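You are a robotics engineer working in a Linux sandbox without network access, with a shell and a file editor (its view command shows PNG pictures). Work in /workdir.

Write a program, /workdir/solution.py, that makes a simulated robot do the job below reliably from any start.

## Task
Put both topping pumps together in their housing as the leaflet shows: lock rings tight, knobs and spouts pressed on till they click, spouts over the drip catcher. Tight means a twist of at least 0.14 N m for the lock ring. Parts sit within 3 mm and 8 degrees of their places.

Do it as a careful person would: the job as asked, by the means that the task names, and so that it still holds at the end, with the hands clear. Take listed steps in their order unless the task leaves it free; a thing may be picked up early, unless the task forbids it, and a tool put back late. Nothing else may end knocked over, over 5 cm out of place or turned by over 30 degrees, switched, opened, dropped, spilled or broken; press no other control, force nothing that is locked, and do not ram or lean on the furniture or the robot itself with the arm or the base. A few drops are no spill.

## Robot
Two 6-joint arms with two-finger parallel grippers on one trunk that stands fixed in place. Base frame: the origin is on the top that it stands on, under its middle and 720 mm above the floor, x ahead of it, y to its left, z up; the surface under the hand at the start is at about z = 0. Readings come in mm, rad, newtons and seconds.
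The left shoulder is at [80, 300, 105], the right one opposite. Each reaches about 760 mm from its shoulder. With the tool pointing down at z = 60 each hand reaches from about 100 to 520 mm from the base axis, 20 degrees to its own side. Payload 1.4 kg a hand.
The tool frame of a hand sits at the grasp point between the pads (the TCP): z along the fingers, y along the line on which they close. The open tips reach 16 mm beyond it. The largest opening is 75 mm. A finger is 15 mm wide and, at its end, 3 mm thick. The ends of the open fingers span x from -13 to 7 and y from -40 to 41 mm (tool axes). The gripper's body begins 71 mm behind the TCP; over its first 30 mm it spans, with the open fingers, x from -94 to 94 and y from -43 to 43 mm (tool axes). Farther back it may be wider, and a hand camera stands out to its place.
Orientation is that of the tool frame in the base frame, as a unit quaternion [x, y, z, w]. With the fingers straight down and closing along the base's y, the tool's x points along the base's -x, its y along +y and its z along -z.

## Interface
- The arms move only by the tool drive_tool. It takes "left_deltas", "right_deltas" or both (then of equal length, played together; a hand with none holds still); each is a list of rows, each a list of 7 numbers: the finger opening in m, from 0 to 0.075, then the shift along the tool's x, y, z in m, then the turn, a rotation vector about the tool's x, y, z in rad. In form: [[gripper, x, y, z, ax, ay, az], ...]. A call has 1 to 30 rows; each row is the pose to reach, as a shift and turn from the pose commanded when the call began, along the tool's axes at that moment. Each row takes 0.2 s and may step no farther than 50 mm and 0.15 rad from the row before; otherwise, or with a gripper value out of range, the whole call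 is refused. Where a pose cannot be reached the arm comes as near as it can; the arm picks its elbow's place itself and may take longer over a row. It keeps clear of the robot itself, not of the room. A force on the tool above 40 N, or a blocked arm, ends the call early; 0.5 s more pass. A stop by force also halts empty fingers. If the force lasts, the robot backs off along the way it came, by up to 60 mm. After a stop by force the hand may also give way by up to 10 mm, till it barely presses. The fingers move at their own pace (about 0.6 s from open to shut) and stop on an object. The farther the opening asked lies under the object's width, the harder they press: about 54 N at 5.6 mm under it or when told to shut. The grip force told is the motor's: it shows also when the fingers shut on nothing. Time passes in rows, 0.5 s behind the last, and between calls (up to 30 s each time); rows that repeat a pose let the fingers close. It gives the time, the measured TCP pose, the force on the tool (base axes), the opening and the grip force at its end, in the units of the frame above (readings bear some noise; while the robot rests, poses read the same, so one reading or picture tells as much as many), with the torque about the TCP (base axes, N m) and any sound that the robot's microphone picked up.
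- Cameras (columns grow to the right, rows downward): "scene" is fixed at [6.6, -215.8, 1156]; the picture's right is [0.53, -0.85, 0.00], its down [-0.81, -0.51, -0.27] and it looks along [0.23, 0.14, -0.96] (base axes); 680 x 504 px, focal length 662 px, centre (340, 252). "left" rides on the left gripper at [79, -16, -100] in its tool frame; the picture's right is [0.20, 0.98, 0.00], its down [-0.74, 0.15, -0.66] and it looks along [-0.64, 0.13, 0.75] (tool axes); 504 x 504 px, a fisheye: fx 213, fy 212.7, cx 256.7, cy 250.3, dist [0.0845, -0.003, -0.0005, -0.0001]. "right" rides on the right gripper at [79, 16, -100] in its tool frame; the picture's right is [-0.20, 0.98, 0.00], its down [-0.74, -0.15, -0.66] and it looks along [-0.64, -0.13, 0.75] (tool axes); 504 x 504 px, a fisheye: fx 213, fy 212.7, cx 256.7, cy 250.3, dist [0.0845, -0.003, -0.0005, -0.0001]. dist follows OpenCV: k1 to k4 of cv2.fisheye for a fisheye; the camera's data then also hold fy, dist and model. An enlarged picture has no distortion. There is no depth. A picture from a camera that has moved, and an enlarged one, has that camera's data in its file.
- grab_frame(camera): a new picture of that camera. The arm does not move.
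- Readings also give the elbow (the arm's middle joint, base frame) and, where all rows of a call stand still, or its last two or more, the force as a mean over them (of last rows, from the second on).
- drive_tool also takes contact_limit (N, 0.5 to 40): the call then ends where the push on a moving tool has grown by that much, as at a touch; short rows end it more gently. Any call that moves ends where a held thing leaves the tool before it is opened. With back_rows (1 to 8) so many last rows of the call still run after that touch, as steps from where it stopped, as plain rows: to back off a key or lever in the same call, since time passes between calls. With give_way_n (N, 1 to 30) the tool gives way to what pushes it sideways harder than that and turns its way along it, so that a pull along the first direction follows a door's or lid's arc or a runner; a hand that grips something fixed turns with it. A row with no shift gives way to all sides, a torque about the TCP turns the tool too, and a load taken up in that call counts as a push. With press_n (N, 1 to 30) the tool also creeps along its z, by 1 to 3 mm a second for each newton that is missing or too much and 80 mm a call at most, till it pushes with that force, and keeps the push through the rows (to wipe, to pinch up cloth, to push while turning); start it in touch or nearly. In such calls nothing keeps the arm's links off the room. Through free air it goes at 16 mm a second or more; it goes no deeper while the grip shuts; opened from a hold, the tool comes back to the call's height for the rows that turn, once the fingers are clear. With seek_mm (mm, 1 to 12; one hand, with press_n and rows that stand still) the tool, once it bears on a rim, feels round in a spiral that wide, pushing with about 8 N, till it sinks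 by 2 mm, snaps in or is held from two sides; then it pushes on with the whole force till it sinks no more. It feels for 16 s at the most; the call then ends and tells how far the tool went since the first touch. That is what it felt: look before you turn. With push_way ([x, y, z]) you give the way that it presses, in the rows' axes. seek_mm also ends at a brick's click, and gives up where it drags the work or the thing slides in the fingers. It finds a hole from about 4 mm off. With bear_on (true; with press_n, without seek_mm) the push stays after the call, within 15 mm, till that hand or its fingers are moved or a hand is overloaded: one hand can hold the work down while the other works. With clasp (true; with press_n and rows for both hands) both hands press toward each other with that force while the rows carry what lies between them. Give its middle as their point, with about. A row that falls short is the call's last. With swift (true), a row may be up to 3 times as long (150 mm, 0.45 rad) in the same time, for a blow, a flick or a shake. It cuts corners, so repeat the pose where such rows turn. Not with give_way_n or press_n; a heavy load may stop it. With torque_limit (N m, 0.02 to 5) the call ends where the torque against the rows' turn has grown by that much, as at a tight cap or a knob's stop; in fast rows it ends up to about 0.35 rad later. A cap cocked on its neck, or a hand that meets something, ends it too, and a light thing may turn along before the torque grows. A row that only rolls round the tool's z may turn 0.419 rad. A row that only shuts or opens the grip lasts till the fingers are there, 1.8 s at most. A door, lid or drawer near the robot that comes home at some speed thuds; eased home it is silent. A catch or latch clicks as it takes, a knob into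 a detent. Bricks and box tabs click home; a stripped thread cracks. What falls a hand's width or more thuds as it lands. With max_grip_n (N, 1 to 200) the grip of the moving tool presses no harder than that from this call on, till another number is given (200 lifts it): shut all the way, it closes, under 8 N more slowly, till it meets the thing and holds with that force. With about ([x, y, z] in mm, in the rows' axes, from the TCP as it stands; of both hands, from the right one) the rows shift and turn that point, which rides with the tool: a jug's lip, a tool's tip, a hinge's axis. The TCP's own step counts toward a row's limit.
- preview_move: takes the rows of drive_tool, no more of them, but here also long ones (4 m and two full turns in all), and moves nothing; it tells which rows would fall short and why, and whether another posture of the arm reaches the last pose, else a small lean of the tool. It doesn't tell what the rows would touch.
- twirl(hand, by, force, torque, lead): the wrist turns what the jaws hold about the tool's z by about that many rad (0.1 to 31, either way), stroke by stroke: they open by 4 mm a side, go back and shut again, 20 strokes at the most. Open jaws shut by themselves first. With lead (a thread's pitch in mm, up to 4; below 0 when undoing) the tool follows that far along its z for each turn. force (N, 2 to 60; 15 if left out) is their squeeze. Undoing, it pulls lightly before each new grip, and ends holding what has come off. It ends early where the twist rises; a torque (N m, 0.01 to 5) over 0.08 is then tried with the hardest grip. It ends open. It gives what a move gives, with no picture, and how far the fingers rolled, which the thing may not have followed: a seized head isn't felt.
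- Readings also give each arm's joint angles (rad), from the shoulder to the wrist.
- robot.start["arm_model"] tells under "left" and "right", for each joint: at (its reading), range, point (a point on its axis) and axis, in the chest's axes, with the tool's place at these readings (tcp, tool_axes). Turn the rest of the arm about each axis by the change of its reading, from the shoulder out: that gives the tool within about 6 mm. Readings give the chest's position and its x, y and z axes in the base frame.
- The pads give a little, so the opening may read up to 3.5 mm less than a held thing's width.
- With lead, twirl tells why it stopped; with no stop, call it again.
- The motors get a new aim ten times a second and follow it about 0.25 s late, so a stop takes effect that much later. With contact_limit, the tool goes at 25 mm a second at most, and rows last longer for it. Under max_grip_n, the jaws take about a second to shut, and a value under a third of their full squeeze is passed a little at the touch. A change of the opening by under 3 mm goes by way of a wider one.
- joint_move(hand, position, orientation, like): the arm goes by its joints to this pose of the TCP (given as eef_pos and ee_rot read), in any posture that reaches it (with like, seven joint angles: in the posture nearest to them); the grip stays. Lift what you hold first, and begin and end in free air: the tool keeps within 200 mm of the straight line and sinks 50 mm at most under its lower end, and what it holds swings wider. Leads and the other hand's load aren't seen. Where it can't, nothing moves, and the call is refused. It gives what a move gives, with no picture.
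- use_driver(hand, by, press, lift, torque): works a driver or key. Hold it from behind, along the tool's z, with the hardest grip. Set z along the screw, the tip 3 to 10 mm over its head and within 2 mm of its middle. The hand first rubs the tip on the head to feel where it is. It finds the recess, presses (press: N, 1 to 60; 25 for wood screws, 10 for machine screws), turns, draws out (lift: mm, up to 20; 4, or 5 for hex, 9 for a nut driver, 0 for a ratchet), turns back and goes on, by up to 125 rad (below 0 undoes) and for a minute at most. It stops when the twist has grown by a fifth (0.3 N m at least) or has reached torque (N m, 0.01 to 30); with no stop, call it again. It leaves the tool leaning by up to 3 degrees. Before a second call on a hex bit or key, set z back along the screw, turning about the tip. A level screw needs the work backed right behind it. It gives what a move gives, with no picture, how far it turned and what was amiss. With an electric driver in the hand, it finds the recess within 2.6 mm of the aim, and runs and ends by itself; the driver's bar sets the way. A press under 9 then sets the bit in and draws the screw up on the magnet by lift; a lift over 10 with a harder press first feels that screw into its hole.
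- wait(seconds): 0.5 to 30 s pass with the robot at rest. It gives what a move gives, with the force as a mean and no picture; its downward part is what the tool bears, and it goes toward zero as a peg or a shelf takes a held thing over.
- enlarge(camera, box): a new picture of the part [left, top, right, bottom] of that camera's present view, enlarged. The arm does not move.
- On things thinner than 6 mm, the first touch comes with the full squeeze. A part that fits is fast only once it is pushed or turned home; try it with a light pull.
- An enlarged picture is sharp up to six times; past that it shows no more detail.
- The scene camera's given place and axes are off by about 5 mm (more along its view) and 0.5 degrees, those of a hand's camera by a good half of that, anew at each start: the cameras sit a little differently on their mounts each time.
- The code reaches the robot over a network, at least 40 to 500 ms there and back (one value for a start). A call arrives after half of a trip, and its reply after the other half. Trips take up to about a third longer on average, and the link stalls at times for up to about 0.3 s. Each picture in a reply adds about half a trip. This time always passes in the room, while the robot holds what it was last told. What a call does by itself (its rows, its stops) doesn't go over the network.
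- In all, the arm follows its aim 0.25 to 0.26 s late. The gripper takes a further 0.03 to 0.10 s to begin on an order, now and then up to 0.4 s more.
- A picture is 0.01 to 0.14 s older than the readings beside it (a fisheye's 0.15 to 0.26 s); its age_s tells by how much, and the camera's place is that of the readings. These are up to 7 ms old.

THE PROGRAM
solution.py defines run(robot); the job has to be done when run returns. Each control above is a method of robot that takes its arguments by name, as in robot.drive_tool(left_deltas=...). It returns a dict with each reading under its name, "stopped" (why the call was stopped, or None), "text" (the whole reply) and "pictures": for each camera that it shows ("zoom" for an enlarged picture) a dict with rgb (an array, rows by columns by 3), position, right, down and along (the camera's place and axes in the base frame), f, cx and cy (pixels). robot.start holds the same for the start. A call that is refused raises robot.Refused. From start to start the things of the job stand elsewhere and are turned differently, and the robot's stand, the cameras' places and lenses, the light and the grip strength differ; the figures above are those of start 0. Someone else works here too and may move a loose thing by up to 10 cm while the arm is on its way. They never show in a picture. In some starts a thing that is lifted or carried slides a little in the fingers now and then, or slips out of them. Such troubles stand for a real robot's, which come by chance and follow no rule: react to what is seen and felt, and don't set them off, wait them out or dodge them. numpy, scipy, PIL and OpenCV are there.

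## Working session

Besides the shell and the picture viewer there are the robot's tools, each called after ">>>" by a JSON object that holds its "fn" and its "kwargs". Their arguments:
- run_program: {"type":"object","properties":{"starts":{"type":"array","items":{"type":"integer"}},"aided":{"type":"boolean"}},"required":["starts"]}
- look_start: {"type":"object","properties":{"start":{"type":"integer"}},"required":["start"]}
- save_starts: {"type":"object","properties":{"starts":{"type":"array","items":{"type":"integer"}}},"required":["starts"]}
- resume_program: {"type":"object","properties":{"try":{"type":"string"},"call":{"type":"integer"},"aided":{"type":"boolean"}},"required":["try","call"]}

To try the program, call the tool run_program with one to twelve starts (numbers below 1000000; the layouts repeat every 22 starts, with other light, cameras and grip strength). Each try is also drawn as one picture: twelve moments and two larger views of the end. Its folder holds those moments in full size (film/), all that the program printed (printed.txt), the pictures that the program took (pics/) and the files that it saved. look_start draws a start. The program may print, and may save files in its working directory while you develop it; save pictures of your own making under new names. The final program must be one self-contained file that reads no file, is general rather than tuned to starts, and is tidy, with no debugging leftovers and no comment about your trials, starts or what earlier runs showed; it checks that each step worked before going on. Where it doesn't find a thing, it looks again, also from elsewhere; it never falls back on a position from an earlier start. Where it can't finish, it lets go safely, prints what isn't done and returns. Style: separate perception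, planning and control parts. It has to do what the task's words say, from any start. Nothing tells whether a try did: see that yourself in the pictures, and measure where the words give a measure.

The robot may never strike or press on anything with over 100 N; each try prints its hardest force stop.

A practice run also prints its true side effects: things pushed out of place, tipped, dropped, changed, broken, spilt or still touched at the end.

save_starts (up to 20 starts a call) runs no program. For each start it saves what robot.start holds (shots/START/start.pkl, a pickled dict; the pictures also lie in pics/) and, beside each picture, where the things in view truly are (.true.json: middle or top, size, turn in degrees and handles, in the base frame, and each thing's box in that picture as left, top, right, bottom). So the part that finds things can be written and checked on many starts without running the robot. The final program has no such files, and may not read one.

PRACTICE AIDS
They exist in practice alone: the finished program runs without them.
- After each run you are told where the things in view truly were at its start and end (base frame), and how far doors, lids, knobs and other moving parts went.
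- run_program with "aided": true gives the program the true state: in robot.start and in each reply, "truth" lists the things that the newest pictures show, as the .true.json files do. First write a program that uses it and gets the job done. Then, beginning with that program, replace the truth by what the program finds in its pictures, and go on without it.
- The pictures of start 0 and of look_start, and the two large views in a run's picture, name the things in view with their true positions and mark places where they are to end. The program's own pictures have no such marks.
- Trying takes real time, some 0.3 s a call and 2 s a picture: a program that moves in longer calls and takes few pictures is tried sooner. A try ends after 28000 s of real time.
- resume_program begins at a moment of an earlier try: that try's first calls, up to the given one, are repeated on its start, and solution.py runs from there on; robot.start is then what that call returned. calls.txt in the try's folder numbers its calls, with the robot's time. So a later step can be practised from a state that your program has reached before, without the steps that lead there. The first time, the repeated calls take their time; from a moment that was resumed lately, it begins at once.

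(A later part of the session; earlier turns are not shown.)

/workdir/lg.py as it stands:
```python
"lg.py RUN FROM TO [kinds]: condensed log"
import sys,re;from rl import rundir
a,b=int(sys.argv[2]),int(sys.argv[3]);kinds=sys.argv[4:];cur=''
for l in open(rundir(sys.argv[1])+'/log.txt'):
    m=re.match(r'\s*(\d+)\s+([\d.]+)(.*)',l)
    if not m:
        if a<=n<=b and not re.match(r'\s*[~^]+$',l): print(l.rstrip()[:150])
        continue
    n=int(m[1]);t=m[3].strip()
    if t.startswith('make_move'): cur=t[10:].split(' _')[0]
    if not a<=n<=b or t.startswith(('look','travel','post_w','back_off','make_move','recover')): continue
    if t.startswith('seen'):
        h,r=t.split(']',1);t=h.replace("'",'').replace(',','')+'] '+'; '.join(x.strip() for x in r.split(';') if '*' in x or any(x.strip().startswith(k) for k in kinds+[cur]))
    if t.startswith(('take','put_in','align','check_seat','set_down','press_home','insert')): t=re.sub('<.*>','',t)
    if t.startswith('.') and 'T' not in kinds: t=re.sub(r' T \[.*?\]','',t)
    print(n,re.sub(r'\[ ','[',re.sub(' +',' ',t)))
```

```bash
cd /workdir; for s in 53 55 58 64; do echo == $s; grep -h -E "TRIAL|SPOUT|EXC" runs/016_start$s/log.txt | awk '{$2="";print}' | cut -c1-110 | paste - - | head -30; done; grep -h "seek_mm" -A3 runs/016_start5[35]/log.txt | cut -c1-520 | head -16
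```

```text
== 53
167  TRIAL seek 0 z0 4.6 z1 -0.3 xy [-2.4 0.5]	186  TRIAL tilt 0 z0 3.3 z1 3.3 xy [-2. 0.5]
192  TRIAL wobble 0 z0 3.4 z1 3.4 xy [-1.3 -0.2]	198  TRIAL seek 1.5 z0 2.9 z1 2.9 xy [-1.3 -0.9]
205  TRIAL tilt 1.5 z0 8.6 z1 1.7 xy [ 1.8 -0.3]	211  TRIAL wobble 1.5 z0 2.8 z1 2.8 xy [0.1 0.1]
217  TRIAL seek 3 z0 2.4 z1 2.4 xy [0.3 1.2]	224  TRIAL tilt 3 z0 4.4 z1 2.2 xy [ 2. -1.7]
231  TRIAL wobble 3 z0 10.7 z1 10.9 xy [-0.5 3.9]	238  TRIAL seek 0 z0 6.9 z1 1.6 xy [ 0.5 -4.8]
253  TRIAL tilt 0 z0 4.1 z1 3.6 xy [3. 0.7]	260  TRIAL wobble 0 z0 3.9 z1 2.9 xy [ 1.9 -0.1]
266  TRIAL seek 1.5 z0 3.6 z1 3.6 xy [2.1 0.4]	272  TRIAL tilt 1.5 z0 3.1 z1 3.1 xy [1. 0.5]
278  TRIAL wobble 1.5 z0 3.6 z1 3.6 xy [ 1.8 -2.3]	284  TRIAL seek 3 z0 3.0 z1 3.0 xy [ 1. -2.9]
291  TRIAL tilt 3 z0 10.1 z1 9.4 xy [1.3 3.5]	298  TRIAL wobble 3 z0 11.0 z1 10.8 xy [6.4 0.4]
== 55
197  TRIAL seek 0 z0 4.2 z1 -2.5 xy [ 1. -4.7]	216  TRIAL tilt 0 z0 4.8 z1 0.8 xy [0.1 0.8]
222  TRIAL wobble 0 z0 3.3 z1 3.3 xy [0.4 0.6]	228  TRIAL seek 1.5 z0 0.6 z1 0.6 xy [ 1.4 -0.6]
234  TRIAL tilt 1.5 z0 2.8 z1 2.8 xy [-1.1 -0.1]	240  TRIAL wobble 1.5 z0 2.8 z1 2.8 xy [-0.1 -0.4]
246  TRIAL seek 3 z0 3.2 z1 3.2 xy [1.1 2. ]	252  TRIAL tilt 3 z0 3.7 z1 3.7 xy [ 1.2 -3.6]
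258  TRIAL wobble 3 z0 2.3 z1 2.3 xy [1.3 2.6]	264  TRIAL seek 0 z0 3.1 z1 3.1 xy [-0.5 -0.4]
270  TRIAL tilt 0 z0 3.1 z1 3.1 xy [ 1.2 -0.5]	276  TRIAL wobble 0 z0 2.7 z1 2.7 xy [ 0.1 -0.2]
282  TRIAL seek 1.5 z0 3.7 z1 3.7 xy [ 0.3 -1.3]	288  TRIAL tilt 1.5 z0 3.0 z1 3.0 xy [ 2.3 -1. ]
294  TRIAL wobble 1.5 z0 2.5 z1 2.5 xy [2.4 1.3]	300  TRIAL seek 3 z0 2.9 z1 2.9 xy [-1. 2.2]
306  TRIAL tilt 3 z0 2.9 z1 2.9 xy [ 0. -3.]	312  TRIAL wobble 3 z0 2.5 z1 2.5 xy [ 1. -3.2]
== 58
166  TRIAL seek 0 z0 9.8 z1 3.4 xy [ 2. -2.5]	173  TRIAL tilt 0 z0 8.0 z1 1.9 xy [ 1.3 -2.1]
180  TRIAL wobble 0 z0 7.4 z1 1.1 xy [ 1.6 -1.9]	187  TRIAL seek 1.5 z0 5.6 z1 -0.8 xy [ 3.3 -3. ]
194  TRIAL tilt 1.5 z0 6.5 z1 5.6 xy [-2.1 -2.4]	201  TRIAL wobble 1.5 z0 6.4 z1 -0.3 xy [ 2.6 -2.5]
207  TRIAL seek 3 z0 3.4 z1 3.4 xy [ 1.5 -3.2]	214  TRIAL tilt 3 z0 5.4 z1 0.7 xy [ 3. -2.3]
221  TRIAL wobble 3 z0 5.5 z1 -0.7 xy [ 1.6 -3.1]	228  TRIAL seek 0 z0 5.8 z1 -1.6 xy [ 2.6 -2.9]
235  TRIAL tilt 0 z0 5.8 z1 -0.8 xy [ 1.5 -2.8]	242  TRIAL wobble 0 z0 4.7 z1 -0.8 xy [ 3. -2.1]
249  TRIAL seek 1.5 z0 5.1 z1 -1.1 xy [ 1.3 -1.8]	255  TRIAL tilt 1.5 z0 3.8 z1 3.8 xy [-0.1 -1.9]
261  TRIAL wobble 1.5 z0 2.3 z1 2.3 xy [-0.1 -2.1]	268  TRIAL seek 3 z0 4.6 z1 -4.1 xy [ 1.8 -1.3]
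274  TRIAL tilt 3 z0 3.8 z1 3.8 xy [ 2.9 -0.6]	281  TRIAL wobble 3 z0 4.4 z1 3.5 xy [4.8 0.5]
315  TRIAL seek 0 z0 3.2 z1 3.2 xy [-0.1 -1.4]	321  TRIAL tilt 0 z0 3.5 z1 3.5 xy [ 0.1 -1.2]
327  TRIAL wobble 0 z0 3.2 z1 3.2 xy [-0. 0.4]	333  TRIAL seek 1.5 z0 3.7 z1 3.7 xy [-0.8 -1. ]
339  TRIAL tilt 1.5 z0 3.5 z1 3.5 xy [-1.2 -0.4]	345  TRIAL wobble 1.5 z0 3.4 z1 3.4 xy [ 0.4 -1.1]
351  TRIAL seek 3 z0 2.6 z1 2.6 xy [ 2.2 -0.2]	357  TRIAL tilt 3 z0 3.5 z1 3.5 xy [ 0.1 -2.6]
363  TRIAL wobble 3 z0 2.8 z1 2.8 xy [-1.8 1. ]	369  TRIAL seek 0 z0 3.5 z1 3.5 xy [ 0.3 -0.5]
375  TRIAL tilt 0 z0 2.5 z1 2.5 xy [0.1 1. ]	381  TRIAL wobble 0 z0 2.5 z1 2.5 xy [ 0.4 -0. ]
387  TRIAL seek 1.5 z0 2.2 z1 2.2 xy [1.6 1.5]	393  TRIAL tilt 1.5 z0 2.8 z1 2.8 xy [-0.1 -1.9]
399  TRIAL wobble 1.5 z0 2.1 z1 2.1 xy [-0.4 0.7]	405  TRIAL seek 3 z0 1.6 z1 1.6 xy [ 1.3 -1.8]
411  TRIAL tilt 3 z0 3.8 z1 3.8 xy [ 0.4 -2.5]	417  TRIAL wobble 3 z0 3.1 z1 3.1 xy [-0.2 1.9]
538  SPOUT z0 5.4	
== 64
163  TRIAL seek 0 z0 1.3 z1 1.3 xy [ 0.5 -0.4]	169  TRIAL tilt 0 z0 2.8 z1 2.8 xy [-0.2 -0.3]
184  TRIAL seek 0 z0 2.4 z1 2.4 xy [ 0.9 -0.2]	190  TRIAL tilt 0 z0 2.2 z1 2.2 xy [0.6 1.1]
196  TRIAL wobble 0 z0 3.3 z1 3.3 xy [ 1.1 -0.2]	203  TRIAL seek 1.5 z0 4.9 z1 1.7 xy [ 2.8 -3.5]
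222  TRIAL tilt 1.5 z0 9.0 z1 3.2 xy [1.4 0.7]	229  TRIAL wobble 1.5 z0 4.8 z1 2.3 xy [2.8 0.3]
235  TRIAL seek 3 z0 2.6 z1 2.6 xy [3.1 2.1]	242  TRIAL tilt 3 z0 6.1 z1 5.9 xy [-1.6 1.8]
253  TRIAL wobble 3 z0 7.3 z1 1.5 xy [1.5 1.6]	260  TRIAL seek 0 z0 5.6 z1 -0.9 xy [ 3.9 -4.2]
271  TRIAL tilt 0 z0 9.0 z1 2.6 xy [2. 1.8]	277  TRIAL wobble 0 z0 3.5 z1 3.5 xy [0.6 1.2]
284  TRIAL seek 1.5 z0 8.8 z1 2.9 xy [1.7 1. ]	294  TRIAL tilt 1.5 z0 2.4 z1 2.4 xy [2.2 0.3]
300  TRIAL wobble 1.5 z0 1.7 z1 1.7 xy [1.3 1. ]	306  TRIAL seek 3 z0 2.0 z1 2.0 xy [ 2.3 -0.3]
312  TRIAL tilt 3 z0 2.7 z1 2.7 xy [2.2 1.4]	319  TRIAL wobble 3 z0 7.0 z1 2.0 xy [0.7 1.3]
 167  251.4   . r 1 {'press_n': 5, 'seek_mm': 5, 'push_way': [0.3382266665338283, 0.00823830718577139, 0.9410286139858489]} [ 350.  -276.   148.6] F [-0.6 -0.5  6.7] T [-0.12, 0.13, 0.04] w 45.4  the right tool went since the first touch: [-0.9, -1.1, -0.7]
 167  251.4   TRIAL seek 0 z0 4.6 z1 -0.3 xy [-2.4  0.5]
 168  252.6   . r 3  [ 348.2 -276.5  149.2] F [ 0.8  0.  -4.6] T [-0.04, -0.18, 0.0] w 45.4  
 168  252.6   after lift 0.6 lag [  0.1 -13.3 -18.6  13.1  -3.9   0. ]
--
 238  341.8   . r 1 {'press_n': 5, 'seek_mm': 5, 'push_way': [0.34656191193914404, 0.003926751234933111, 0.9380188813759687]} [ 351.6 -281.5  149.9] F [-0.8 -0.1  3.5] T [-0.1, 0.3, 0.03] w 44.8  the right tool went since the first touch: [-0.9, -4.2, -3.5]
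 238  341.8   TRIAL seek 0 z0 6.9 z1 1.6 xy [ 0.5 -4.8]
 239  343.6   . r 6  [ 361.7 -284.4  173.7] F [-0.6  0.4 -4.3] T [0.03, -0.03, 0.02] w 44.8  
 239  343.6   after lift 25.7 lag [ -4.4 -15.6 -33.8 -30.8  -5.   -4.4]
--
 197  271.7   . r 1 {'press_n': 5, 'seek_mm': 5, 'push_way': [0.34245028403707767, -0.0004561321939050552, 0.9395358401393459]} [ 349.4 -180.1  158.5] F [-0.5  0.2  6.6] T [0.02, 0.09, -0.01] w 46.0  the right tool went since the first touch: [0.7, -2.7, -4.8]
 197  271.7   TRIAL seek 0 z0 4.2 z1 -2.5 xy [ 1.  -4.7]
 198  273.1   . r 4  [ 348.7 -181.5  159.2] F [ 1.5  3.  -2.4] T [0.07, -0.11, -0.11] w 46.0  
 198  273.1   after lift -1.1 lag [ -1.1 -18.6 -17.3  13.8   1.7  -1.8]
```

```bash
cd /workdir; python3 lg.py 016:53 298 536 | grep -v " seen " | cut -c1-170 | sed -n 1,210p
```

```text
298 . r 27 [358.4 -275.8 159.7] F [-1.8 0.2 3.4] w 44.8
298 TRIAL wobble 3 z0 11.0 z1 10.8 xy [6.4 0.4]
299 . r 4 [357.2 -276.3 162.6] F [-0.5 -0.1 -5.4] w 44.8
299 after lift 13.8 lag [-3.6 -9.4 -31.2 -11.9 -24.4 -1.4]
300 . r 3 [352. -277.6 162.9] F [-0.6 -0.9 -4.7] w 44.8
300 insert 14.0 -1.5
300 align 14.0
304 . r 6 [355.4 -277.3 152.3] F [1.1 0.5 -1.6] w 44.8
304 let_go ring
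305 . r 3 [354.7 -279.4 151.2] F [-1.5 0.1 -0.3] w 44.8
306 . r 1 [354.7 -279.1 151.3] F [-0.7 -0.1 -0.3] w 74.4
307 . r 6 [333.5 -281.1 196.5] F [-0.4 0. -0.8] w 74.4
307 check_seat ring 
310 tighten 1
311 . l 11 [216.4 -122.6 186.1] F [1.3 -0.8 0.8] w 75.0
312 . r 5 [337.8 -279.7 200.4] F [-0.7 0.5 -0.2] w 58.3
314 . r 6 [352.5 -276.8 149.7] F [0.5 1. 0.9] w 58.3
314 stroke right .. 10
315 . r 14 [353.5 -277. 146.4] F [-1. 0.5 -0.7] w 58.3
316 . r 1 {'max_grip_n': 10} [353.7 -277. 146.4] F [-0.2 0.2 -0.1] w 46.5
317 . r 30 {'torque_limit': 0.22} [354.4 -275.8 144.8] F [-1.3 -0.6 0.2] w 46.3
318 . r 10 {'torque_limit': 0.22} [354.1 -277.5 144.7] F [-1.1 -0.6 0.9] w 46.3
319 . r 2 [353.9 -278. 144.5] F [-1.6 0.9 0.1] w 46.3
320 . r 1 [354.2 -278.1 144.5] F [-0.1 0.5 -0.3] w 58.2
320 stroke right .. 10
321 . r 26 [353.7 -278.6 147.8] F [-1.6 0.4 -0.8] w 58.2
322 . r 1 {'max_grip_n': 10} [353.6 -278.4 147.9] F [-0.5 0.1 -0.3] w 46.5
323 . r 30 {'torque_limit': 0.22} [353.2 -275.4 146.3] F [-0.8 -0.7 2.2] w 46.5
324 . r 10 {'torque_limit': 0.22} [354.3 -275.1 146.7] F [-1.9 -0.9 0.8] w 46.5
325 . r 2 [354.3 -275.5 146.9] F [-0.1 0.2 0.4] w 46.5
326 . r 1 [354.5 -275.5 146.9] F [-0.4 -0.3 -0.6] w 57.8
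326 stroke right .. 10
327 . r 26 [354.7 -278.1 147.6] F [1.5 0.4 0.6] w 57.8
328 . r 1 {'max_grip_n': 10} [354. -278. 147.7] F [0. -0.2 0.1] w 46.2
329 . r 30 {'torque_limit': 0.22} [353.7 -275.8 146.1] F [-0.4 -0.5 1.2] w 46.2
330 . r 10 {'torque_limit': 0.22} [354.3 -275.8 146.3] F [0. -1.3 1.4] w 46.2
331 . r 2 [354.5 -276.1 146.5] F [-0.1 0.6 1.1] w 46.2
332 . r 1 [354.4 -275.7 146.5] F [0.5 -0.4 0. ] w 58.2
332 stroke right .. 10
333 . r 26 [352.8 -277.8 147.8] F [-1.8 0. -0.8] w 58.2
334 . r 1 {'max_grip_n': 10} [353.2 -277.3 148.8] F [-0.7 -0.4 -0.4] w 45.1
335 . r 30 {'torque_limit': 0.22} [353.4 -276.2 147. ] F [0.1 -1.3 3.3] w 45.2
336 . r 10 {'torque_limit': 0.22} [355.3 -280.1 147.4] F [-0.9 -0.1 0.4] w 46.5 stopped in row 5 (right hand): the torque grew by the amount asked; the commanded pose is 
337 . r 2 [355.4 -279.4 147.3] F [-0.2 -0.4 -0.1] w 46.4
338 . r 1 [355.4 -279.2 147.3] F [0.9 0.1 0.2] w 58.3
338 stroke right .. 10
339 . r 22 [352.2 -275.4 147.7] F [-0.5 0.4 -0.1] w 58.3
340 . r 1 {'max_grip_n': 10} [352.7 -275.3 147.8] F [0.1 0.1 0.3] w 45.2
341 . r 30 {'torque_limit': 0.22} [352.7 -275.2 147.6] F [-2.1 0. 0.1] w 45.1 stopped in row 3 (right hand): the torque grew by the amount asked; the commanded pose is no
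342 . r 2 [352.7 -275.2 147.6] F [-0.5 -0.5 0.3] w 45.1
343 . r 1 [352.9 -275.3 147.6] F [-0.1 -0.1 0. ] w 58.0
344 . r 13 [352.6 -277.4 147.5] F [-0.5 0. 0.1] w 58.0
345 . r 6 [338.6 -279. 198.5] F [-0.3 -0.5 -0.6] w 58.0
345 plan <spout right from [323. -563. 15.] to [109. 28. 12.] w17.0 g[-13.5 0. 15.4] gz[1. 0. 0.3] tilt 12/9> 3.0s
345 -> travel False
345 -> travel False
346 . l 30 [-63.8 117.6 180. ] F [0. -1.3 0.5] w 75.0
346 take 
347 . r 15 [338.3 -529.2 85.9] F [-3.5 1.9 -0.8] w 43.0
349 . r 6 [344.9 -540.3 32.5] F [0.1 0.3 -0.4] w 43.0
351 . r 3 [344.6 -539.8 31.8] F [-0.1 -0.6 0.6] w 43.0
353 . r 3 [344.4 -540.1 31.7] F [0.2 0.9 0.5] w 43.0
355 . r 1 {'max_grip_n': 54} [344.4 -540.4 31.3] F [0.7 -0.2 0.5] w 15.5
356 . r 5 [343.6 -541. 73.5] F [2. -1.6 -1. ] w 15.5
356 set_down 
357 . r 30 [112.7 40. 92.9] F [-0.5 -0.6 -0.4] w 15.5
358 . r 2 [111.1 41.5 74.2] F [1. 0.7 0.2] w 15.5
358 insert 45.0 -1.5
358 align 45.0
362 . r 3 [109. 41.3 72.4] F [0.7 -0.8 -1.7] w 15.5
366 . r 7 [107.6 42.1 55.4] F [-0.1 -0.6 0.4] w 15.5
367 . r 5 [107.1 42.8 29.4] F [1.3 0.5 1.5] w 15.5
367 let_go spout
368 . r 2 [108.4 42.5 29.5] F [-0.1 -1. 0. ] w 15.5
369 . r 1 [108.5 42.8 29.5] F [-0.1 0.1 0.1] w 43.2
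370 . r 6 [115.3 32.7 80.1] F [-0.8 0.5 0. ] w 43.2
373 -> make_move False
373 plan <spout left from [129. 65. 9.] to [303. -276. 117.] w12.0 g[-13.9 -25. 49.7] gz[1. -0. -0.1] tilt 12/84> 1.8s
374 . r 14 [294.4 -355. 318.5] F [0.6 1. -0.2] w 43.2
374 take 
375 . l 21 [109. 93.6 73.1] F [-0.7 -1.3 -0.7] w 30.6
377 . l 6 [114.9 85.4 20.6] F [-0.7 0. 0.9] w 30.6
379 . l 3 [115. 84.6 19.8] F [-0.3 1.7 2.9] w 30.7
381 . l 1 {'max_grip_n': 54} [114.8 84.7 19.7] F [-0.2 0.7 1.4] w 10.7
382 . l 5 [113.1 84.1 63.4] F [1. -0.2 -1.7] w 0.2
382 put_in spout 1
383 . l 30 [113. 84.3 63.9] F [0.1 -0.7 1.1] w 0.2 stopped in row 2 (left hand): the held thing left the tool; the commanded pose is now the measured one stopped in row 2
383 SETBACK stopped in row 2 (left hand): the held thing left the tool; the commanded pose is now the measured one
384 . l 1 [113.2 84.2 63.9] F [-0.2 0.1 0.2] w 74.7
384 plan <spout right from [135. -73. 9.] to [117. -61. 12.] w17.0 g[10.6 0. 16.2] gz[-1. 0. 0.3] tilt 9/9> 2.5s
385 . l 29 [-65.9 94. 162.4] F [0.2 0. 0.4] w 74.7
385 take 
386 . r 12 [162.7 -51.1 75.9] F [0.5 -0.5 1.7] w 43.2
388 . r 6 [152.8 -48.8 21.3] F [0.2 -0.2 -0.1] w 43.2
390 . r 1 {'max_grip_n': 54} [152. -48.7 20.1] F [0. -0.5 0.5] w 15.6
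391 . r 5 [151.6 -49.8 62.5] F [-0.3 0.7 -0.8] w 15.6
391 set_down 
392 . r 13 [110.3 -77.4 68.2] F [0. -1. -0.2] w 15.6
392 insert 45.0 -1.5
392 align 45.0
396 . r 7 [110.7 -76.2 49.9] F [0.3 0.6 -0.6] w 15.6
397 . r 5 [110.2 -75.8 22.8] F [-0.4 0. -0.3] w 15.3
397 let_go spout
398 . r 2 [110. -76. 22.3] F [-0.4 -1.2 -0.9] w 15.2
399 . r 1 [110.1 -76. 22.3] F [0.1 -0.1 -0.2] w 43.3
400 . r 6 [114.9 -71. 73.4] F [-0.6 -0.2 0.2] w 43.3
403 -> make_move False
403 plan <spout right from [127. -99. 9.] to [291. 108. 10.] w12.0 g[15.6 -28. 54.4] gz[-0.9 0.2 -0.4] tilt 29/69> 1.9s
404 . l 26 [284.8 238.6 149. ] F [0.3 -0.9 -0.2] w 74.7
404 take 
405 . r 20 [107.5 -145.2 70.6] F [-0.4 -0.5 1.6] w 27.1
407 . r 6 [113.6 -122.4 24.2] F [-0.9 -2.3 4.3] w 27.2
409 . r 3 [113.3 -122.5 23.8] F [-0.8 -2.9 4.3] w 27.2
411 . r 3 [113.7 -123. 23.4] F [-0.8 -2.9 4.4] w 27.2
413 . r 1 {'max_grip_n': 54} [114. -121.4 23.8] F [-1.2 -1.4 2.7] w 9.5
414 . r 6 [114. -122.4 67.4] F [1.1 -0.4 -1. ] w 9.5
414 set_down 
415 . r 30 [254.8 101.1 115.4] F [-0.3 0. -2.9] w 9.4
416 . r 3 [266.6 94.8 86.1] F [0.1 -0.4 0.2] w 9.4
416 insert 20 -1.5
416 align 20
420 . r 8 [268.4 95.6 73.7] F [-2. -0.3 1. ] w 9.4
421 . r 4 [267.4 92.4 83.1] F [-1.3 0.6 1.8] w 9.4
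421 align 20
425 . r 8 [268.5 93.6 73.7] F [0.2 -0.7 1.8] w 9.2
426 . r 4 [265.8 91.3 82.5] F [-0.5 0.1 -1.1] w 9.2
426 align 20
430 . r 7 [269.6 94.8 73.8] F [0.2 -0.8 2.1] w 9.2
431 . r 4 [267.1 91.2 83.2] F [-0.1 -0.2 -1.3] w 9.2
431 align 20
435 . r 7 [268.2 95.4 73.6] F [0.7 0.1 0.9] w 9.2
436 . r 4 [266.6 93. 83.2] F [0.1 0.7 -1.6] w 9.2
436 align 20
440 . r 7 [265.6 93.2 73.6] F [-0.5 -0.4 0.8] w 9.3
441 . r 4 [263.1 89.8 83.9] F [0.3 0.4 -1.6] w 9.3
441 SETBACK it didn't go in
441 plan <spout right from [262. 109. 57.] to [291. 108. 10.] w9.5 g[16.4 -28.8 52.2] gz[-0.9 0.2 -0.4] tilt 69/69> 1.1s
441 set_down 
441 insert 20 -1.5
441 align 20
445 . r 7 [268.4 94.3 73.7] F [-0.1 -0.2 1.1] w 9.3
446 . r 4 [265.9 90.4 83.4] F [-0.8 0.7 -1.4] w 9.3
446 align 20
450 . r 7 [269. 93.8 73.5] F [0.1 -0.3 0.3] w 9.2
451 . r 4 [267.1 90.8 83.4] F [-0.9 0.1 -0.4] w 9.2
451 align 20
455 . r 7 [270.4 93.5 73.6] F [-0.3 -0.1 1.6] w 9.2
456 . r 4 [268.7 90.2 84. ] F [-0.8 0.1 -1.3] w 9.2
456 align 20
460 . r 7 [269.1 95.9 73.8] F [0.1 -0.6 2.2] w 9.0
461 . r 4 [266.8 92.6 83.6] F [0.2 0.8 -1.1] w 9.0
461 align 20
465 . r 7 [267.3 92.7 73.7] F [0.1 -1.1 0.4] w 8.9
466 . r 4 [264.9 90.2 83.9] F [-1.2 0.2 -1. ] w 8.9
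466 SETBACK it didn't go in
466 plan <spout right from [262. 110. 57.] to [291. 108. 10.] w9.5 g[16.8 -27.9 52.7] gz[-0.9 0.2 -0.4] tilt 69/69> 1.4s
466 set_down 
466 insert 20 -1.5
466 align 20
470 . r 7 [269. 94.4 73.6] F [-0.8 0.1 1.7] w 8.7
471 . r 4 [266.5 91.7 83.3] F [0.7 0.9 -1.5] w 8.7
471 align 20
475 . r 7 [267.6 93.6 74.2] F [0.9 2. 0.4] w 8.6
476 . r 4 [265.7 90. 84. ] F [0.8 0.1 -1.5] w 8.6
476 align 20
480 . r 7 [270.5 94. 74. ] F [-1.4 0.1 1. ] w 8.5
481 . r 4 [269.9 92.7 79.6] F [0.6 -0.1 0.2] w 0.0 stopped in row 4 (right hand): the held thing left the tool; the commanded pose is now the measured one stopped in row 
481 SETBACK stopped in row 4 (right hand): the held thing left the tool; the commanded pose is now the measured one
481 FAILED too many setbacks with the spout
481 tighten 1 0
482 . l 22 [495.1 -65.9 281.7] F [-0.8 0.8 0.2] w 74.7
483 . r 25 [336.8 -280.4 196.3] F [-0.7 0.1 -0.5] w 58.3
485 . r 6 [353.7 -279.6 141.6] F [1.7 0.4 1.2] w 58.3
485 stroke right .. 50.0
486 . r 15 [353.7 -279.5 138.9] F [-0.3 0.8 -0.1] w 58.3
487 . r 1 {'max_grip_n': 50.0} [353.7 -279.9 138.9] F [0.3 -0.2 0.4] w 45.6
488 . r 30 {'torque_limit': 0.35} [351.5 -276.6 138.8] F [-1.9 1.3 -0.5] w 45.1 stopped in row 4 (right hand): the torque grew by the amount asked; the commanded pose is 
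489 . r 2 [351.6 -276.7 138.8] F [-0.7 0.7 -0.4] w 45.1
490 . r 1 [351.8 -276.9 138.8] F [0.5 0.3 0.1] w 57.7
491 . r 14 [355.2 -279.2 140.2] F [1.3 0.1 -0.6] w 57.7
492 . r 6 [356.1 -279.6 195.6] F [-1.1 -0.2 -0.4] w 57.7
492 tighten 1 0
493 . r 3 [340.3 -279.5 192. ] F [1.3 -1.2 2.3] w 57.7
495 . r 6 [354.4 -277.8 142. ] F [0.8 0.1 0.5] w 57.7
495 stroke right .. 50.0
496 . r 15 [353. -278.2 138.6] F [-1. 0.4 0.7] w 57.7
497 . r 1 {'max_grip_n': 50.0} [352.8 -278.4 138.5] F [-1.7 -0.1 -0.5] w 45.5
498 . r 30 {'torque_limit': 0.55} [352.5 -277.1 138.3] F [0. 1.5 -0.9] w 44.6 stopped in row 5 (right hand): the torque grew by the amount asked; the commanded pose is no
499 . r 2 [352.7 -277.2 138.3] F [-0.7 0.6 -0.3] w 44.6
500 . r 1 [352.9 -277.1 138.3] F [0.5 0.1 0. ] w 58.5
501 . r 14 [354.7 -278.4 139. ] F [0. 0.3 -0.6] w 58.5
502 . r 6 [356.4 -278.4 194.9] F [-0.4 -0.6 -0.8] w 58.5
502 tighten 1 0
503 . r 3 [339.8 -280.8 192.6] F [2.9 0.4 1.8] w 58.5
505 . r 6 [353.8 -278.2 142.1] F [-0.2 -0.7 2. ] w 58.5
505 stroke right .. 50.0
506 . r 15 [352.3 -279.3 137.8] F [-0.9 0.3 -0.6] w 58.5
507 . r 1 {'max_grip_n': 50.0} [352.9 -279.4 138. ] F [-0.8 0.1 -0.3] w 45.8
508 . r 30 {'torque_limit': 0.9} [352.1 -277.3 138.2] F [-0.9 0. -0.6] w 44.9 stopped in row 5 (right hand): the torque grew by the amount asked; the commanded pose is no
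509 . r 2 [352.2 -277.2 138.1] F [-0.8 -0.1 -0.2] w 44.9
510 . r 1 [352.3 -277.1 138. ] F [-1.3 0.2 -0.9] w 57.5
511 . r 14 [355.1 -279.4 138.8] F [-0.2 0.5 0.1] w 57.5
512 . r 6 [354.6 -279.4 194.2] F [-0.5 -0.2 -0.8] w 57.5
512 finish
512 set_down 
513 . r 19 [287.7 -10.4 79.6] F [0.7 0.6 0. ] w 57.5
513 insert 45.0 -1.5
513 align 45.0
516 . r 7 [287.8 -8.7 61.5] F [-0.1 -1.3 0.6] w 57.5
517 . r 5 [288.6 -7.8 40.3] F [-0.8 -0.1 6.1] w 57.5
```

```bash
cd /workdir; grep -h -o -E "^ *[0-9]+ .*heard.*" runs/016_*/log.txt | sed 's/\[.*\]//' | cut -c1-120; python3 rl.py 016:53 376 380 408 412 417 418 419 439 -p
```

```text
 540  777.2    . l 6   w 9.4  heard: snap
```

View /tmp/m.png

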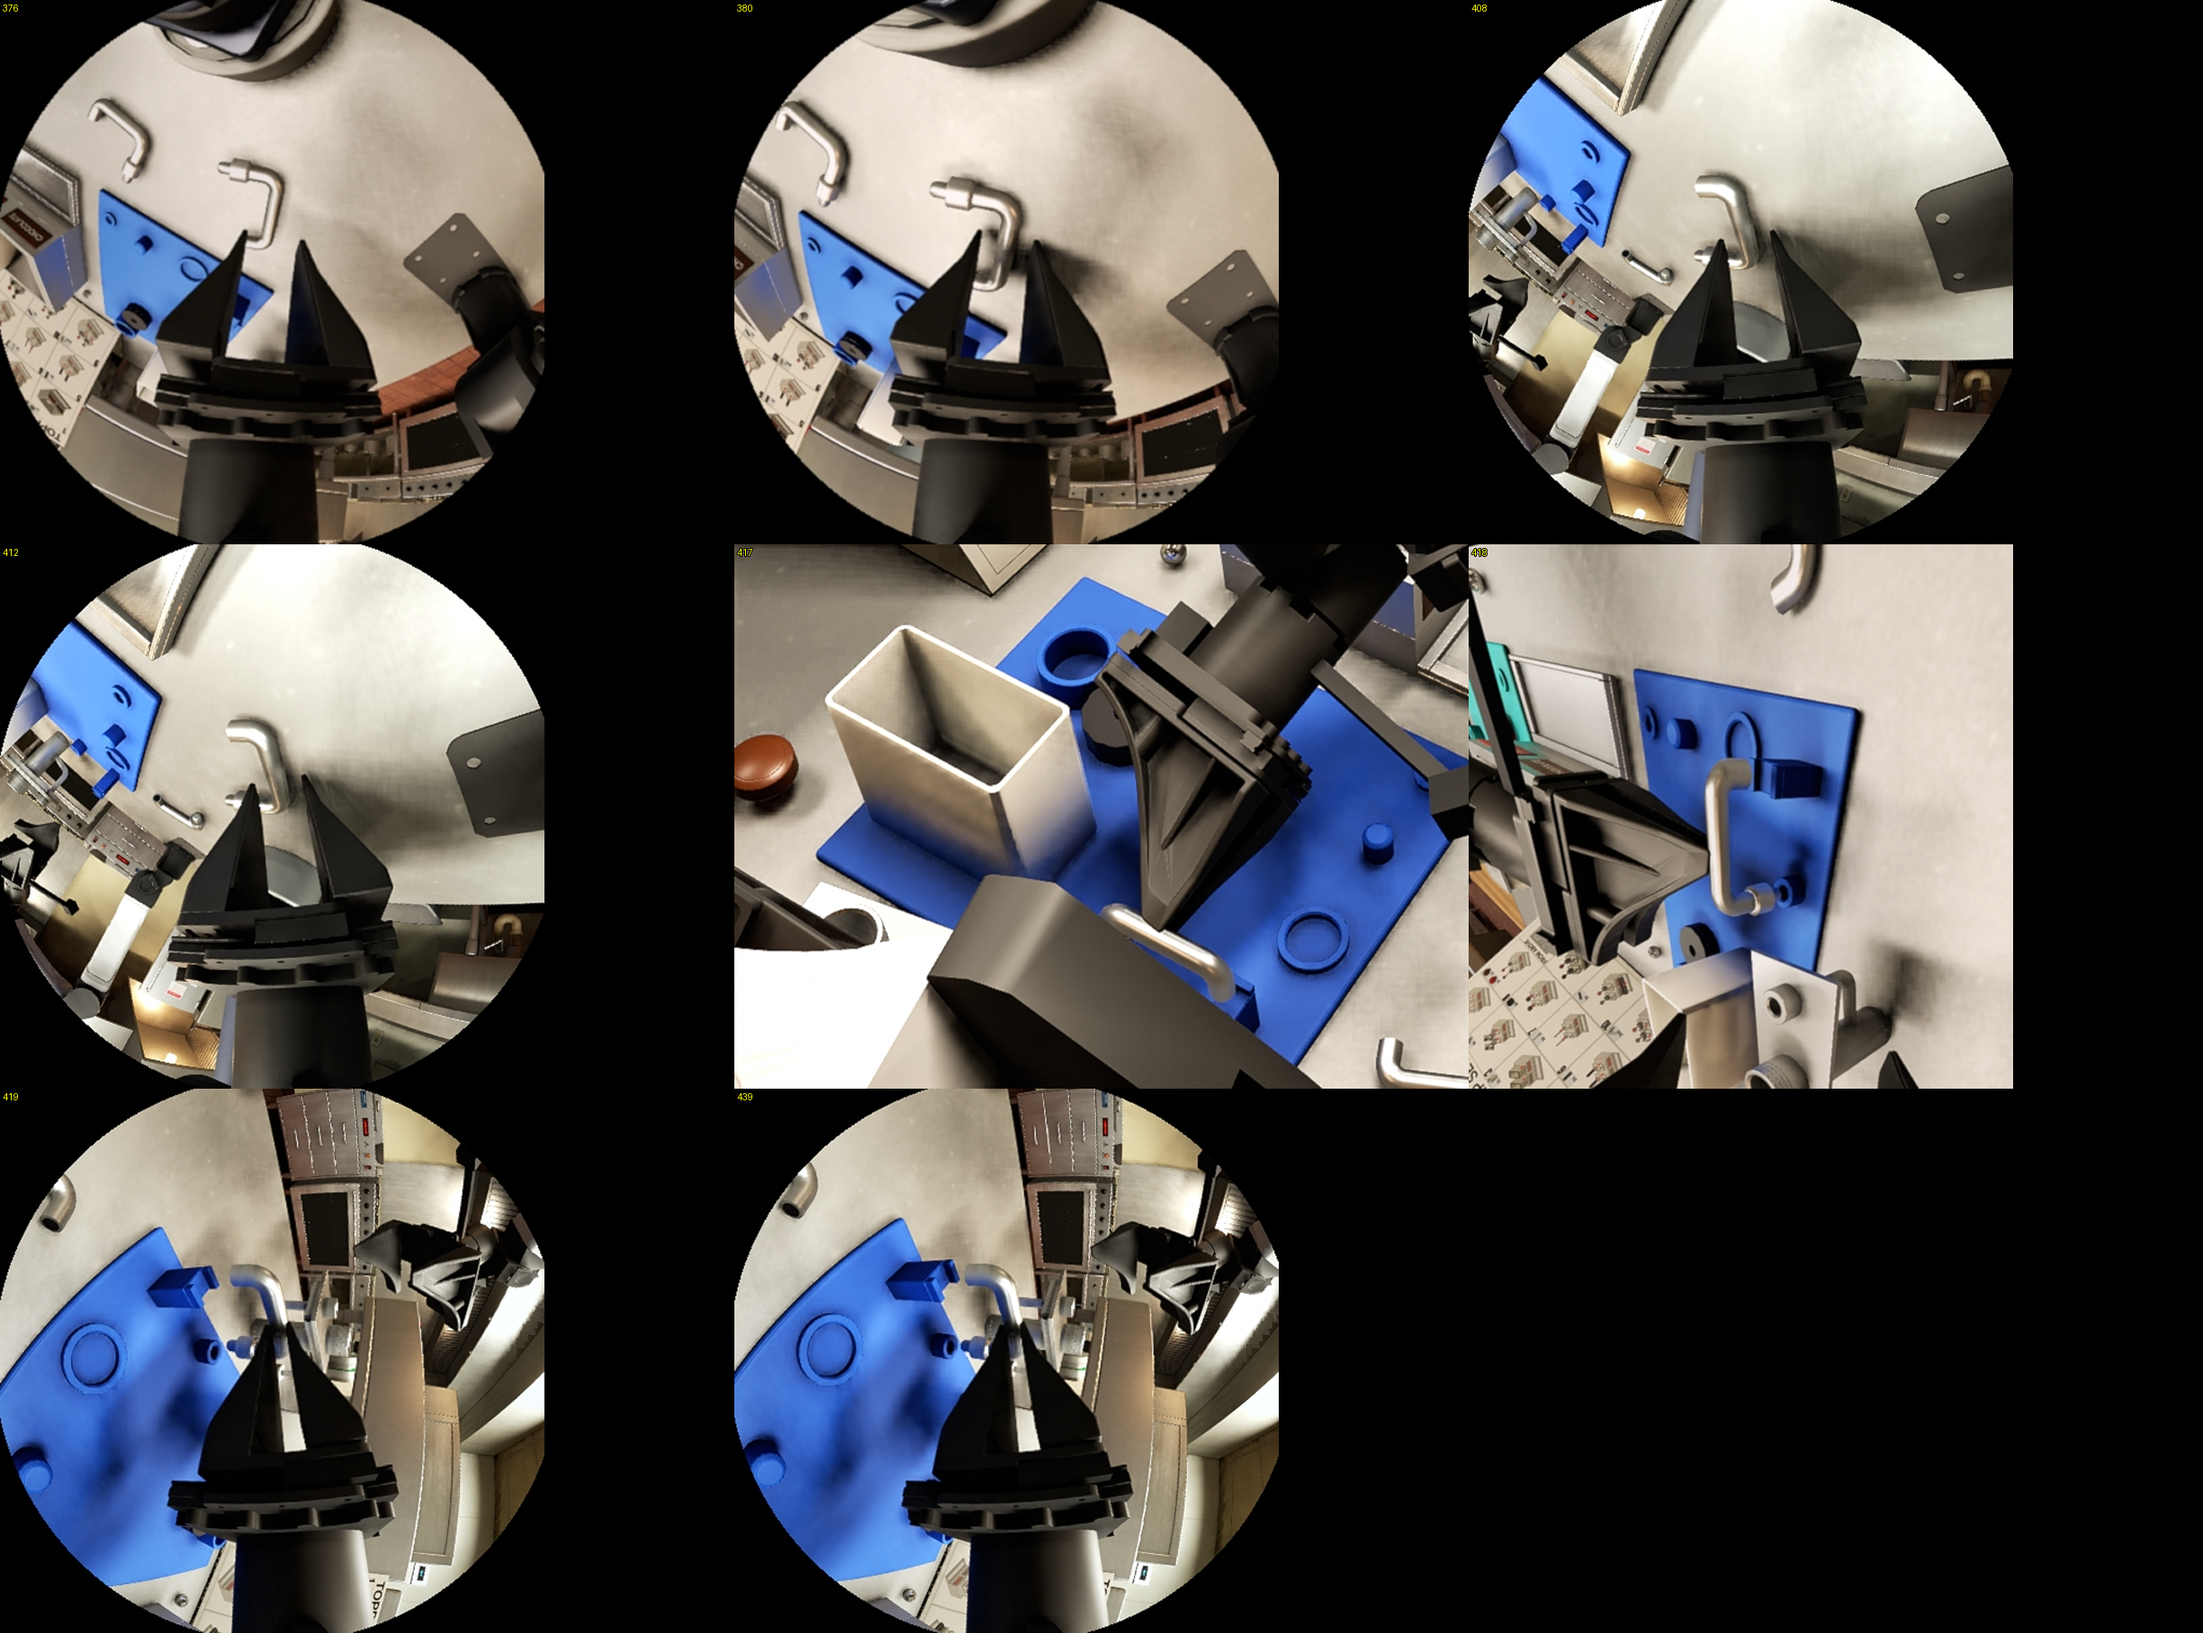

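```bash
cd /workdir; python3 lg.py 016:58 470 640 | grep -v -E " seen | align | insert " | cut -c1-170 | sed -n 1,150p
```

```text
470 . r 22 [155.4 -70.3 77.1] F [-1. -0.6 0. ] w 45.2
472 . r 6 [156.8 -71.2 22.4] F [0. -1.7 0.4] w 45.2
474 . r 1 {'max_grip_n': 54} [157.2 -71.6 22.4] F [-0.5 -0.3 -0.1] w 15.4
475 . r 5 [157.9 -74.2 65.6] F [0.2 0.9 -0.9] w 15.4
475 set_down 
476 . r 25 [138.4 -137.7 70.8] F [0.1 -0.2 0.1] w 15.4
480 . r 3 [136.9 -139. 66.8] F [1.6 0. -0.6] w 15.4
484 . r 7 [136.1 -136.6 47.5] F [0.5 -0.3 0.1] w 15.4
485 . r 5 [136.1 -136.4 21.6] F [-1.1 -0.5 2.1] w 15.4
485 let_go spout
486 . r 2 [136.6 -136.8 21.7] F [-0.2 0. -0.7] w 15.4
487 . r 1 [136.5 -136.6 21.7] F [0.1 0.7 0.3] w 43.4
488 . r 6 [140.1 -136.9 75. ] F [-0.5 -0.2 -1.2] w 43.4
491 -> make_move False
491 plan <spout left from [133. -109. 9.] to [291. -259. 10.] w12.0 g[15.8 -25. 54.5] gz[-0.9 0. -0.4] tilt 27/69> 4.3s
492 . r 21 [335.3 -335.2 119.8] F [-0.6 0.4 0.7] w 43.4
492 take 
493 . l 13 [186.7 -91.3 77.7] F [-1.9 3.5 -0.3] w 27.3
495 . l 6 [164.5 -102.3 29.9] F [0.3 0. 0.5] w 27.3
497 . l 3 [164.2 -102.5 29.7] F [0.1 0.5 0.8] w 27.3
499 . l 3 [164.1 -101.9 29.3] F [0.7 3.7 1.3] w 27.3
501 . l 1 {'max_grip_n': 54} [163.7 -101.9 30.5] F [0.9 -0.6 1. ] w 0.2
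502 . l 1 [162. -101.5 29.4] F [1.6 -1.1 1.7] w 26.8
502 SETBACK the fingers missed the spout
503 . l 6 [185.2 -92.7 78.8] F [0. -0.1 0.1] w 27.0
503 plan <spout right from [132. -108. 8.] to [130. -173. 12.] w17.0 g[11. -0. 19.] gz[-1. 0. 0.] tilt 6/6> 3.8s
504 . l 11 [121.8 64.7 136.9] F [-0.6 -1.2 -0.4] w 27.0
504 take 
505 . r 21 [141.6 -134.9 77.6] F [0.7 0. 1.6] w 43.4
506 SETBACK the spout doesn't lie as planned
506 plan <spout left from [124. -111. 9.] to [250. 82. 118.] w12.0 g[14.9 -30.8 54.1] gz[-0.9 0.3 -0.3] tilt 33/70> 2.4s
507 . r 13 [367.2 21.8 212.6] F [-3.8 -0.1 -0.9] w 43.4
507 take 
508 . l 14 [166.5 -75. 69.6] F [-1.5 1.6 -0.4] w 27.0
510 . l 6 [154.2 -100.8 27.9] F [-0.4 0.6 1. ] w 27.0
512 . l 3 [153.9 -100.8 27.8] F [-1. 3.5 2.6] w 27.0
514 . l 3 [153.9 -100.8 28.1] F [3.5 -2.3 1.2] w 26.9
516 . l 1 {'max_grip_n': 54} [153.1 -104.9 33. ] F [0.6 -0.3 1.7] w 0.0
517 . l 1 [152.4 -102.7 27.9] F [-0.2 1.4 1.7] w 26.8
517 SETBACK the fingers missed the spout
518 . l 6 [169.1 -73.7 68.3] F [-0.8 -1.2 -0.3] w 27.1
518 plan <spout left from [123. -110. 8.] to [250. 82. 118.] w12.0 g[15.6 -28. 54.4] gz[-0.9 0.2 -0.4] tilt 29/69> 3.3s
519 . r 13 [211.2 -149.5 408.5] F [0.4 0.8 0.9] w 43.4
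519 take 
520 . l 5 [172.9 -84.4 76.8] F [-1.3 0.8 -0.1] w 27.1
522 . l 7 [148.2 -105. 29. ] F [0.9 -0.2 0.2] w 27.1
524 . l 3 [147.5 -105. 29.2] F [1.6 -0.6 1.9] w 27.1
526 . l 3 [147.7 -105. 29.2] F [-1. 0.3 0.2] w 27.1
528 . l 1 {'max_grip_n': 54} [147.7 -104.9 28.7] F [1. -1.3 0.4] w 9.5
529 . l 6 [147.3 -104.5 69.5] F [0.5 -0.4 -1.1] w 9.5
529 put_in spout 1
530 . l 25 [241.4 113. 196.6] F [-1.3 -0.4 -0.3] w 9.5
534 . l 3 [241.4 114.7 190.6] F [-0.2 0.2 -0.6] w 9.5
538 . l 6 [240.8 115.2 177.7] F [-0.1 -0.2 -0.9] w 9.5
538 SPOUT z0 5.4
538 press_home 
539 . l 6 [239.6 114.3 173. ] F [2.8 -0.1 0.6] w 9.5
540 . l 6 [239. 114.1 170.8] F [-0.2 0.4 5.9] w 9.4 heard: snap
540 let_go spout
541 . l 4 [239.7 114.4 171.9] F [-0.5 0.7 0. ] w 9.4
542 . l 1 [239.2 114.2 170.8] F [0.4 0.3 -0.7] w 37.6
543 . l 6 [193.1 128.5 193.4] F [1.5 -0.3 0.5] w 37.6
543 check_seat spout 
546 plan <catcher right from [169. -403. 8.] to [145. 76. 0.] w39.0 g[-0. -6. 22.4] gz[0. 0.5 -0.9] tilt 30/30> 0.7s
547 . l 30 [257.3 212.3 106.7] F [0.8 -1.2 0.5] w 37.6
548 . l 7 [253.5 216.6 102.3] F [-0.6 -0.4 0. ] w 37.6
548 take 
549 . r 18 [168.8 -366.5 68.2] F [-0.2 0.7 0.4] w 50.4
551 . r 6 [168.6 -397. 24.2] F [-0.1 1.7 0.8] w 50.4
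553 . r 1 {'max_grip_n': 35} [169.2 -397.4 24.3] F [-0.9 0.2 1.2] w 38.4
554 . r 5 [168.8 -395.3 59.2] F [0.2 -0.2 -6.7] w 39.0
554 set_down 
555 . r 25 [209. -378.1 90.2] F [2.4 -0.7 1.3] w 16.4 stopped in row 5 (right hand): the held thing left the tool; the commanded pose is now the measured one stopped in r
555 SETBACK stopped in row 5 (right hand): the held thing left the tool; the commanded pose is now the measured one
555 plan <catcher right from [169. -403. 9.] to [142. -78. 0.] w38.4 g[-0. -6. 22.4] gz[0. 0.5 -0.9] tilt 30/30> 0.5s
556 . l 6 [351.9 104.7 201.7] F [-2. -0.4 -0.4] w 37.6
556 set_down 
557 . r 22 [133.2 -72.4 80.8] F [-0.8 -0.7 0.5] w 0.0
561 . r 3 [135.2 -73.9 73.1] F [-0.6 0.4 0.2] w 0.0
565 . r 7 [136.2 -74.1 51.1] F [-1.6 0. -0.1] w 0.0
566 . r 5 [135.2 -74.4 23.4] F [0.4 0.5 1.2] w 0.0
566 let_go catcher
567 . r 2 [133.5 -74.8 23.3] F [0. 0.2 -0.3] w 0.0
568 . r 1 [133. -74.4 23.1] F [0.2 -0.8 -0. ] w 50.9
569 . r 6 [106.6 -80.4 70. ] F [0.2 -0.1 -1.1] w 50.9
572 -> make_move False
572 plan <catcher left from [141. -79. 9.] to [312. 135. 6.] w39.0 g[0. 2.1 23.8] gz[-0. -0.2 -1. ] tilt 10/10> 0.1s
573 . r 17 [374.1 -122.7 207.3] F [0.6 -0.4 1. ] w 50.9
573 take 
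574 . l 30 [214.4 -11.5 188.3] F [0.2 0.9 0.3] w 50.6
575 . l 11 [135.4 -77.6 84.9] F [0.3 -2. 0.7] w 50.6
578 inspect [141.5 -78.8 9.5]
579 . r 6 [268. -181.8 132.3] F [0.3 -0.9 -1.8] w 50.9
582 search catcher [141.5 -78.8 9.5]
582 inspect [141.5 -78.8 9.5]
583 . r 22 [292.3 -150. 153.8] F [-0.5 -0.1 0.2] w 50.9
586 inspect [207.1 -23.7 9.5]
587 . r 11 [318.1 -88.4 174.9] F [-0.2 -0.1 -0.8] w 50.9
590 inspect [173.9 -84.9 9.5]
591 . r 25 [227.9 -191.2 77.7] F [0. 0. 0.2] w 50.9
603 inspect [80 150 10]
604 . l 18 [139. 155.7 105.6] F [0.6 -0.8 0.4] w 50.6
607 inspect [540 150 10]
608 . l 30 [484.1 224.4 164.1] F [0.8 0.1 1.8] w 50.6
609 . l 4 [533.3 231.2 159.8] F [0.8 0.4 -1. ] w 50.6
612 inspect [540 -60 10]
613 . r 22 [497. -32.9 162.3] F [0. -1. 0.7] w 50.9
615 inspect [540 -270 10]
616 . r 24 [529.5 -331.1 139.1] F [0.5 0. -0.4] w 50.9
618 inspect [310 -480 10]
619 . r 10 [318.9 -594.6 138.1] F [-0.7 3. -0.7] w 50.9
621 plan <catcher right from [367. -369. 9.] to [116. -61. 0.] w39.0 g[-0. -4.1 23.3] gz[0. 0.3 -0.9] tilt 20/20> 1.3s
622 . l 30 [68.6 109.4 211.8] F [0.4 0.5 -0.2] w 50.6
623 . l 13 [27.7 115.7 152.1] F [0.1 -0.6 1. ] w 50.6
623 take 
624 . r 19 [362.5 -342.5 73.9] F [3.2 -0.9 0.4] w 50.9
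626 . r 6 [366. -362.6 23.9] F [-0.4 0.1 0.8] w 50.9
628 . r 1 {'max_grip_n': 35} [365.3 -360.7 20.8] F [-0.7 0.2 -0.2] w 0.2
629 . r 1 [365.1 -362.1 21.1] F [0.3 0.1 -0.2] w 49.7
629 SETBACK the fingers missed the catcher
630 . r 6 [361.4 -343. 70.1] F [-0.5 0.3 -1.2] w 49.7
630 plan <catcher right from [366. -369. 9.] to [149. -124. 0.] w52.0 g[-1.6 0. 20.9] gz[0.2 0. -1. ] tilt 10/10> 0.8s
630 take 
631 . r 15 [357.7 -367.4 75.3] F [0.2 1.2 0.8] w 74.5
633 . r 6 [367.9 -368.1 21.8] F [0.5 0.5 0.5] w 74.5
635 . r 3 [367.4 -367. 20.4] F [0.1 -0.4 0.7] w 74.5
637 . r 1 {'max_grip_n': 35} [367.4 -366.9 20.1] F [-1. -0.2 0. ] w 0.0
638 . r 1 [367.4 -367. 20.2] F [0.4 -0.1 -0.2] w 75.0
638 SETBACK the fingers missed the catcher
639 . r 6 [357.2 -367.9 74.6] F [2.2 -0.4 0.5] w 75.0
639 plan <catcher right from [366. -368. 9.] to [132. -112. 0.] w39.0 g[-0. -0. 21.] gz[0. 0. -1.] tilt 0/0> 0.7s
639 take 
640 . r 14 [367.2 -363.8 75.6] F [3.6 0. 0.6] w 49.8
```

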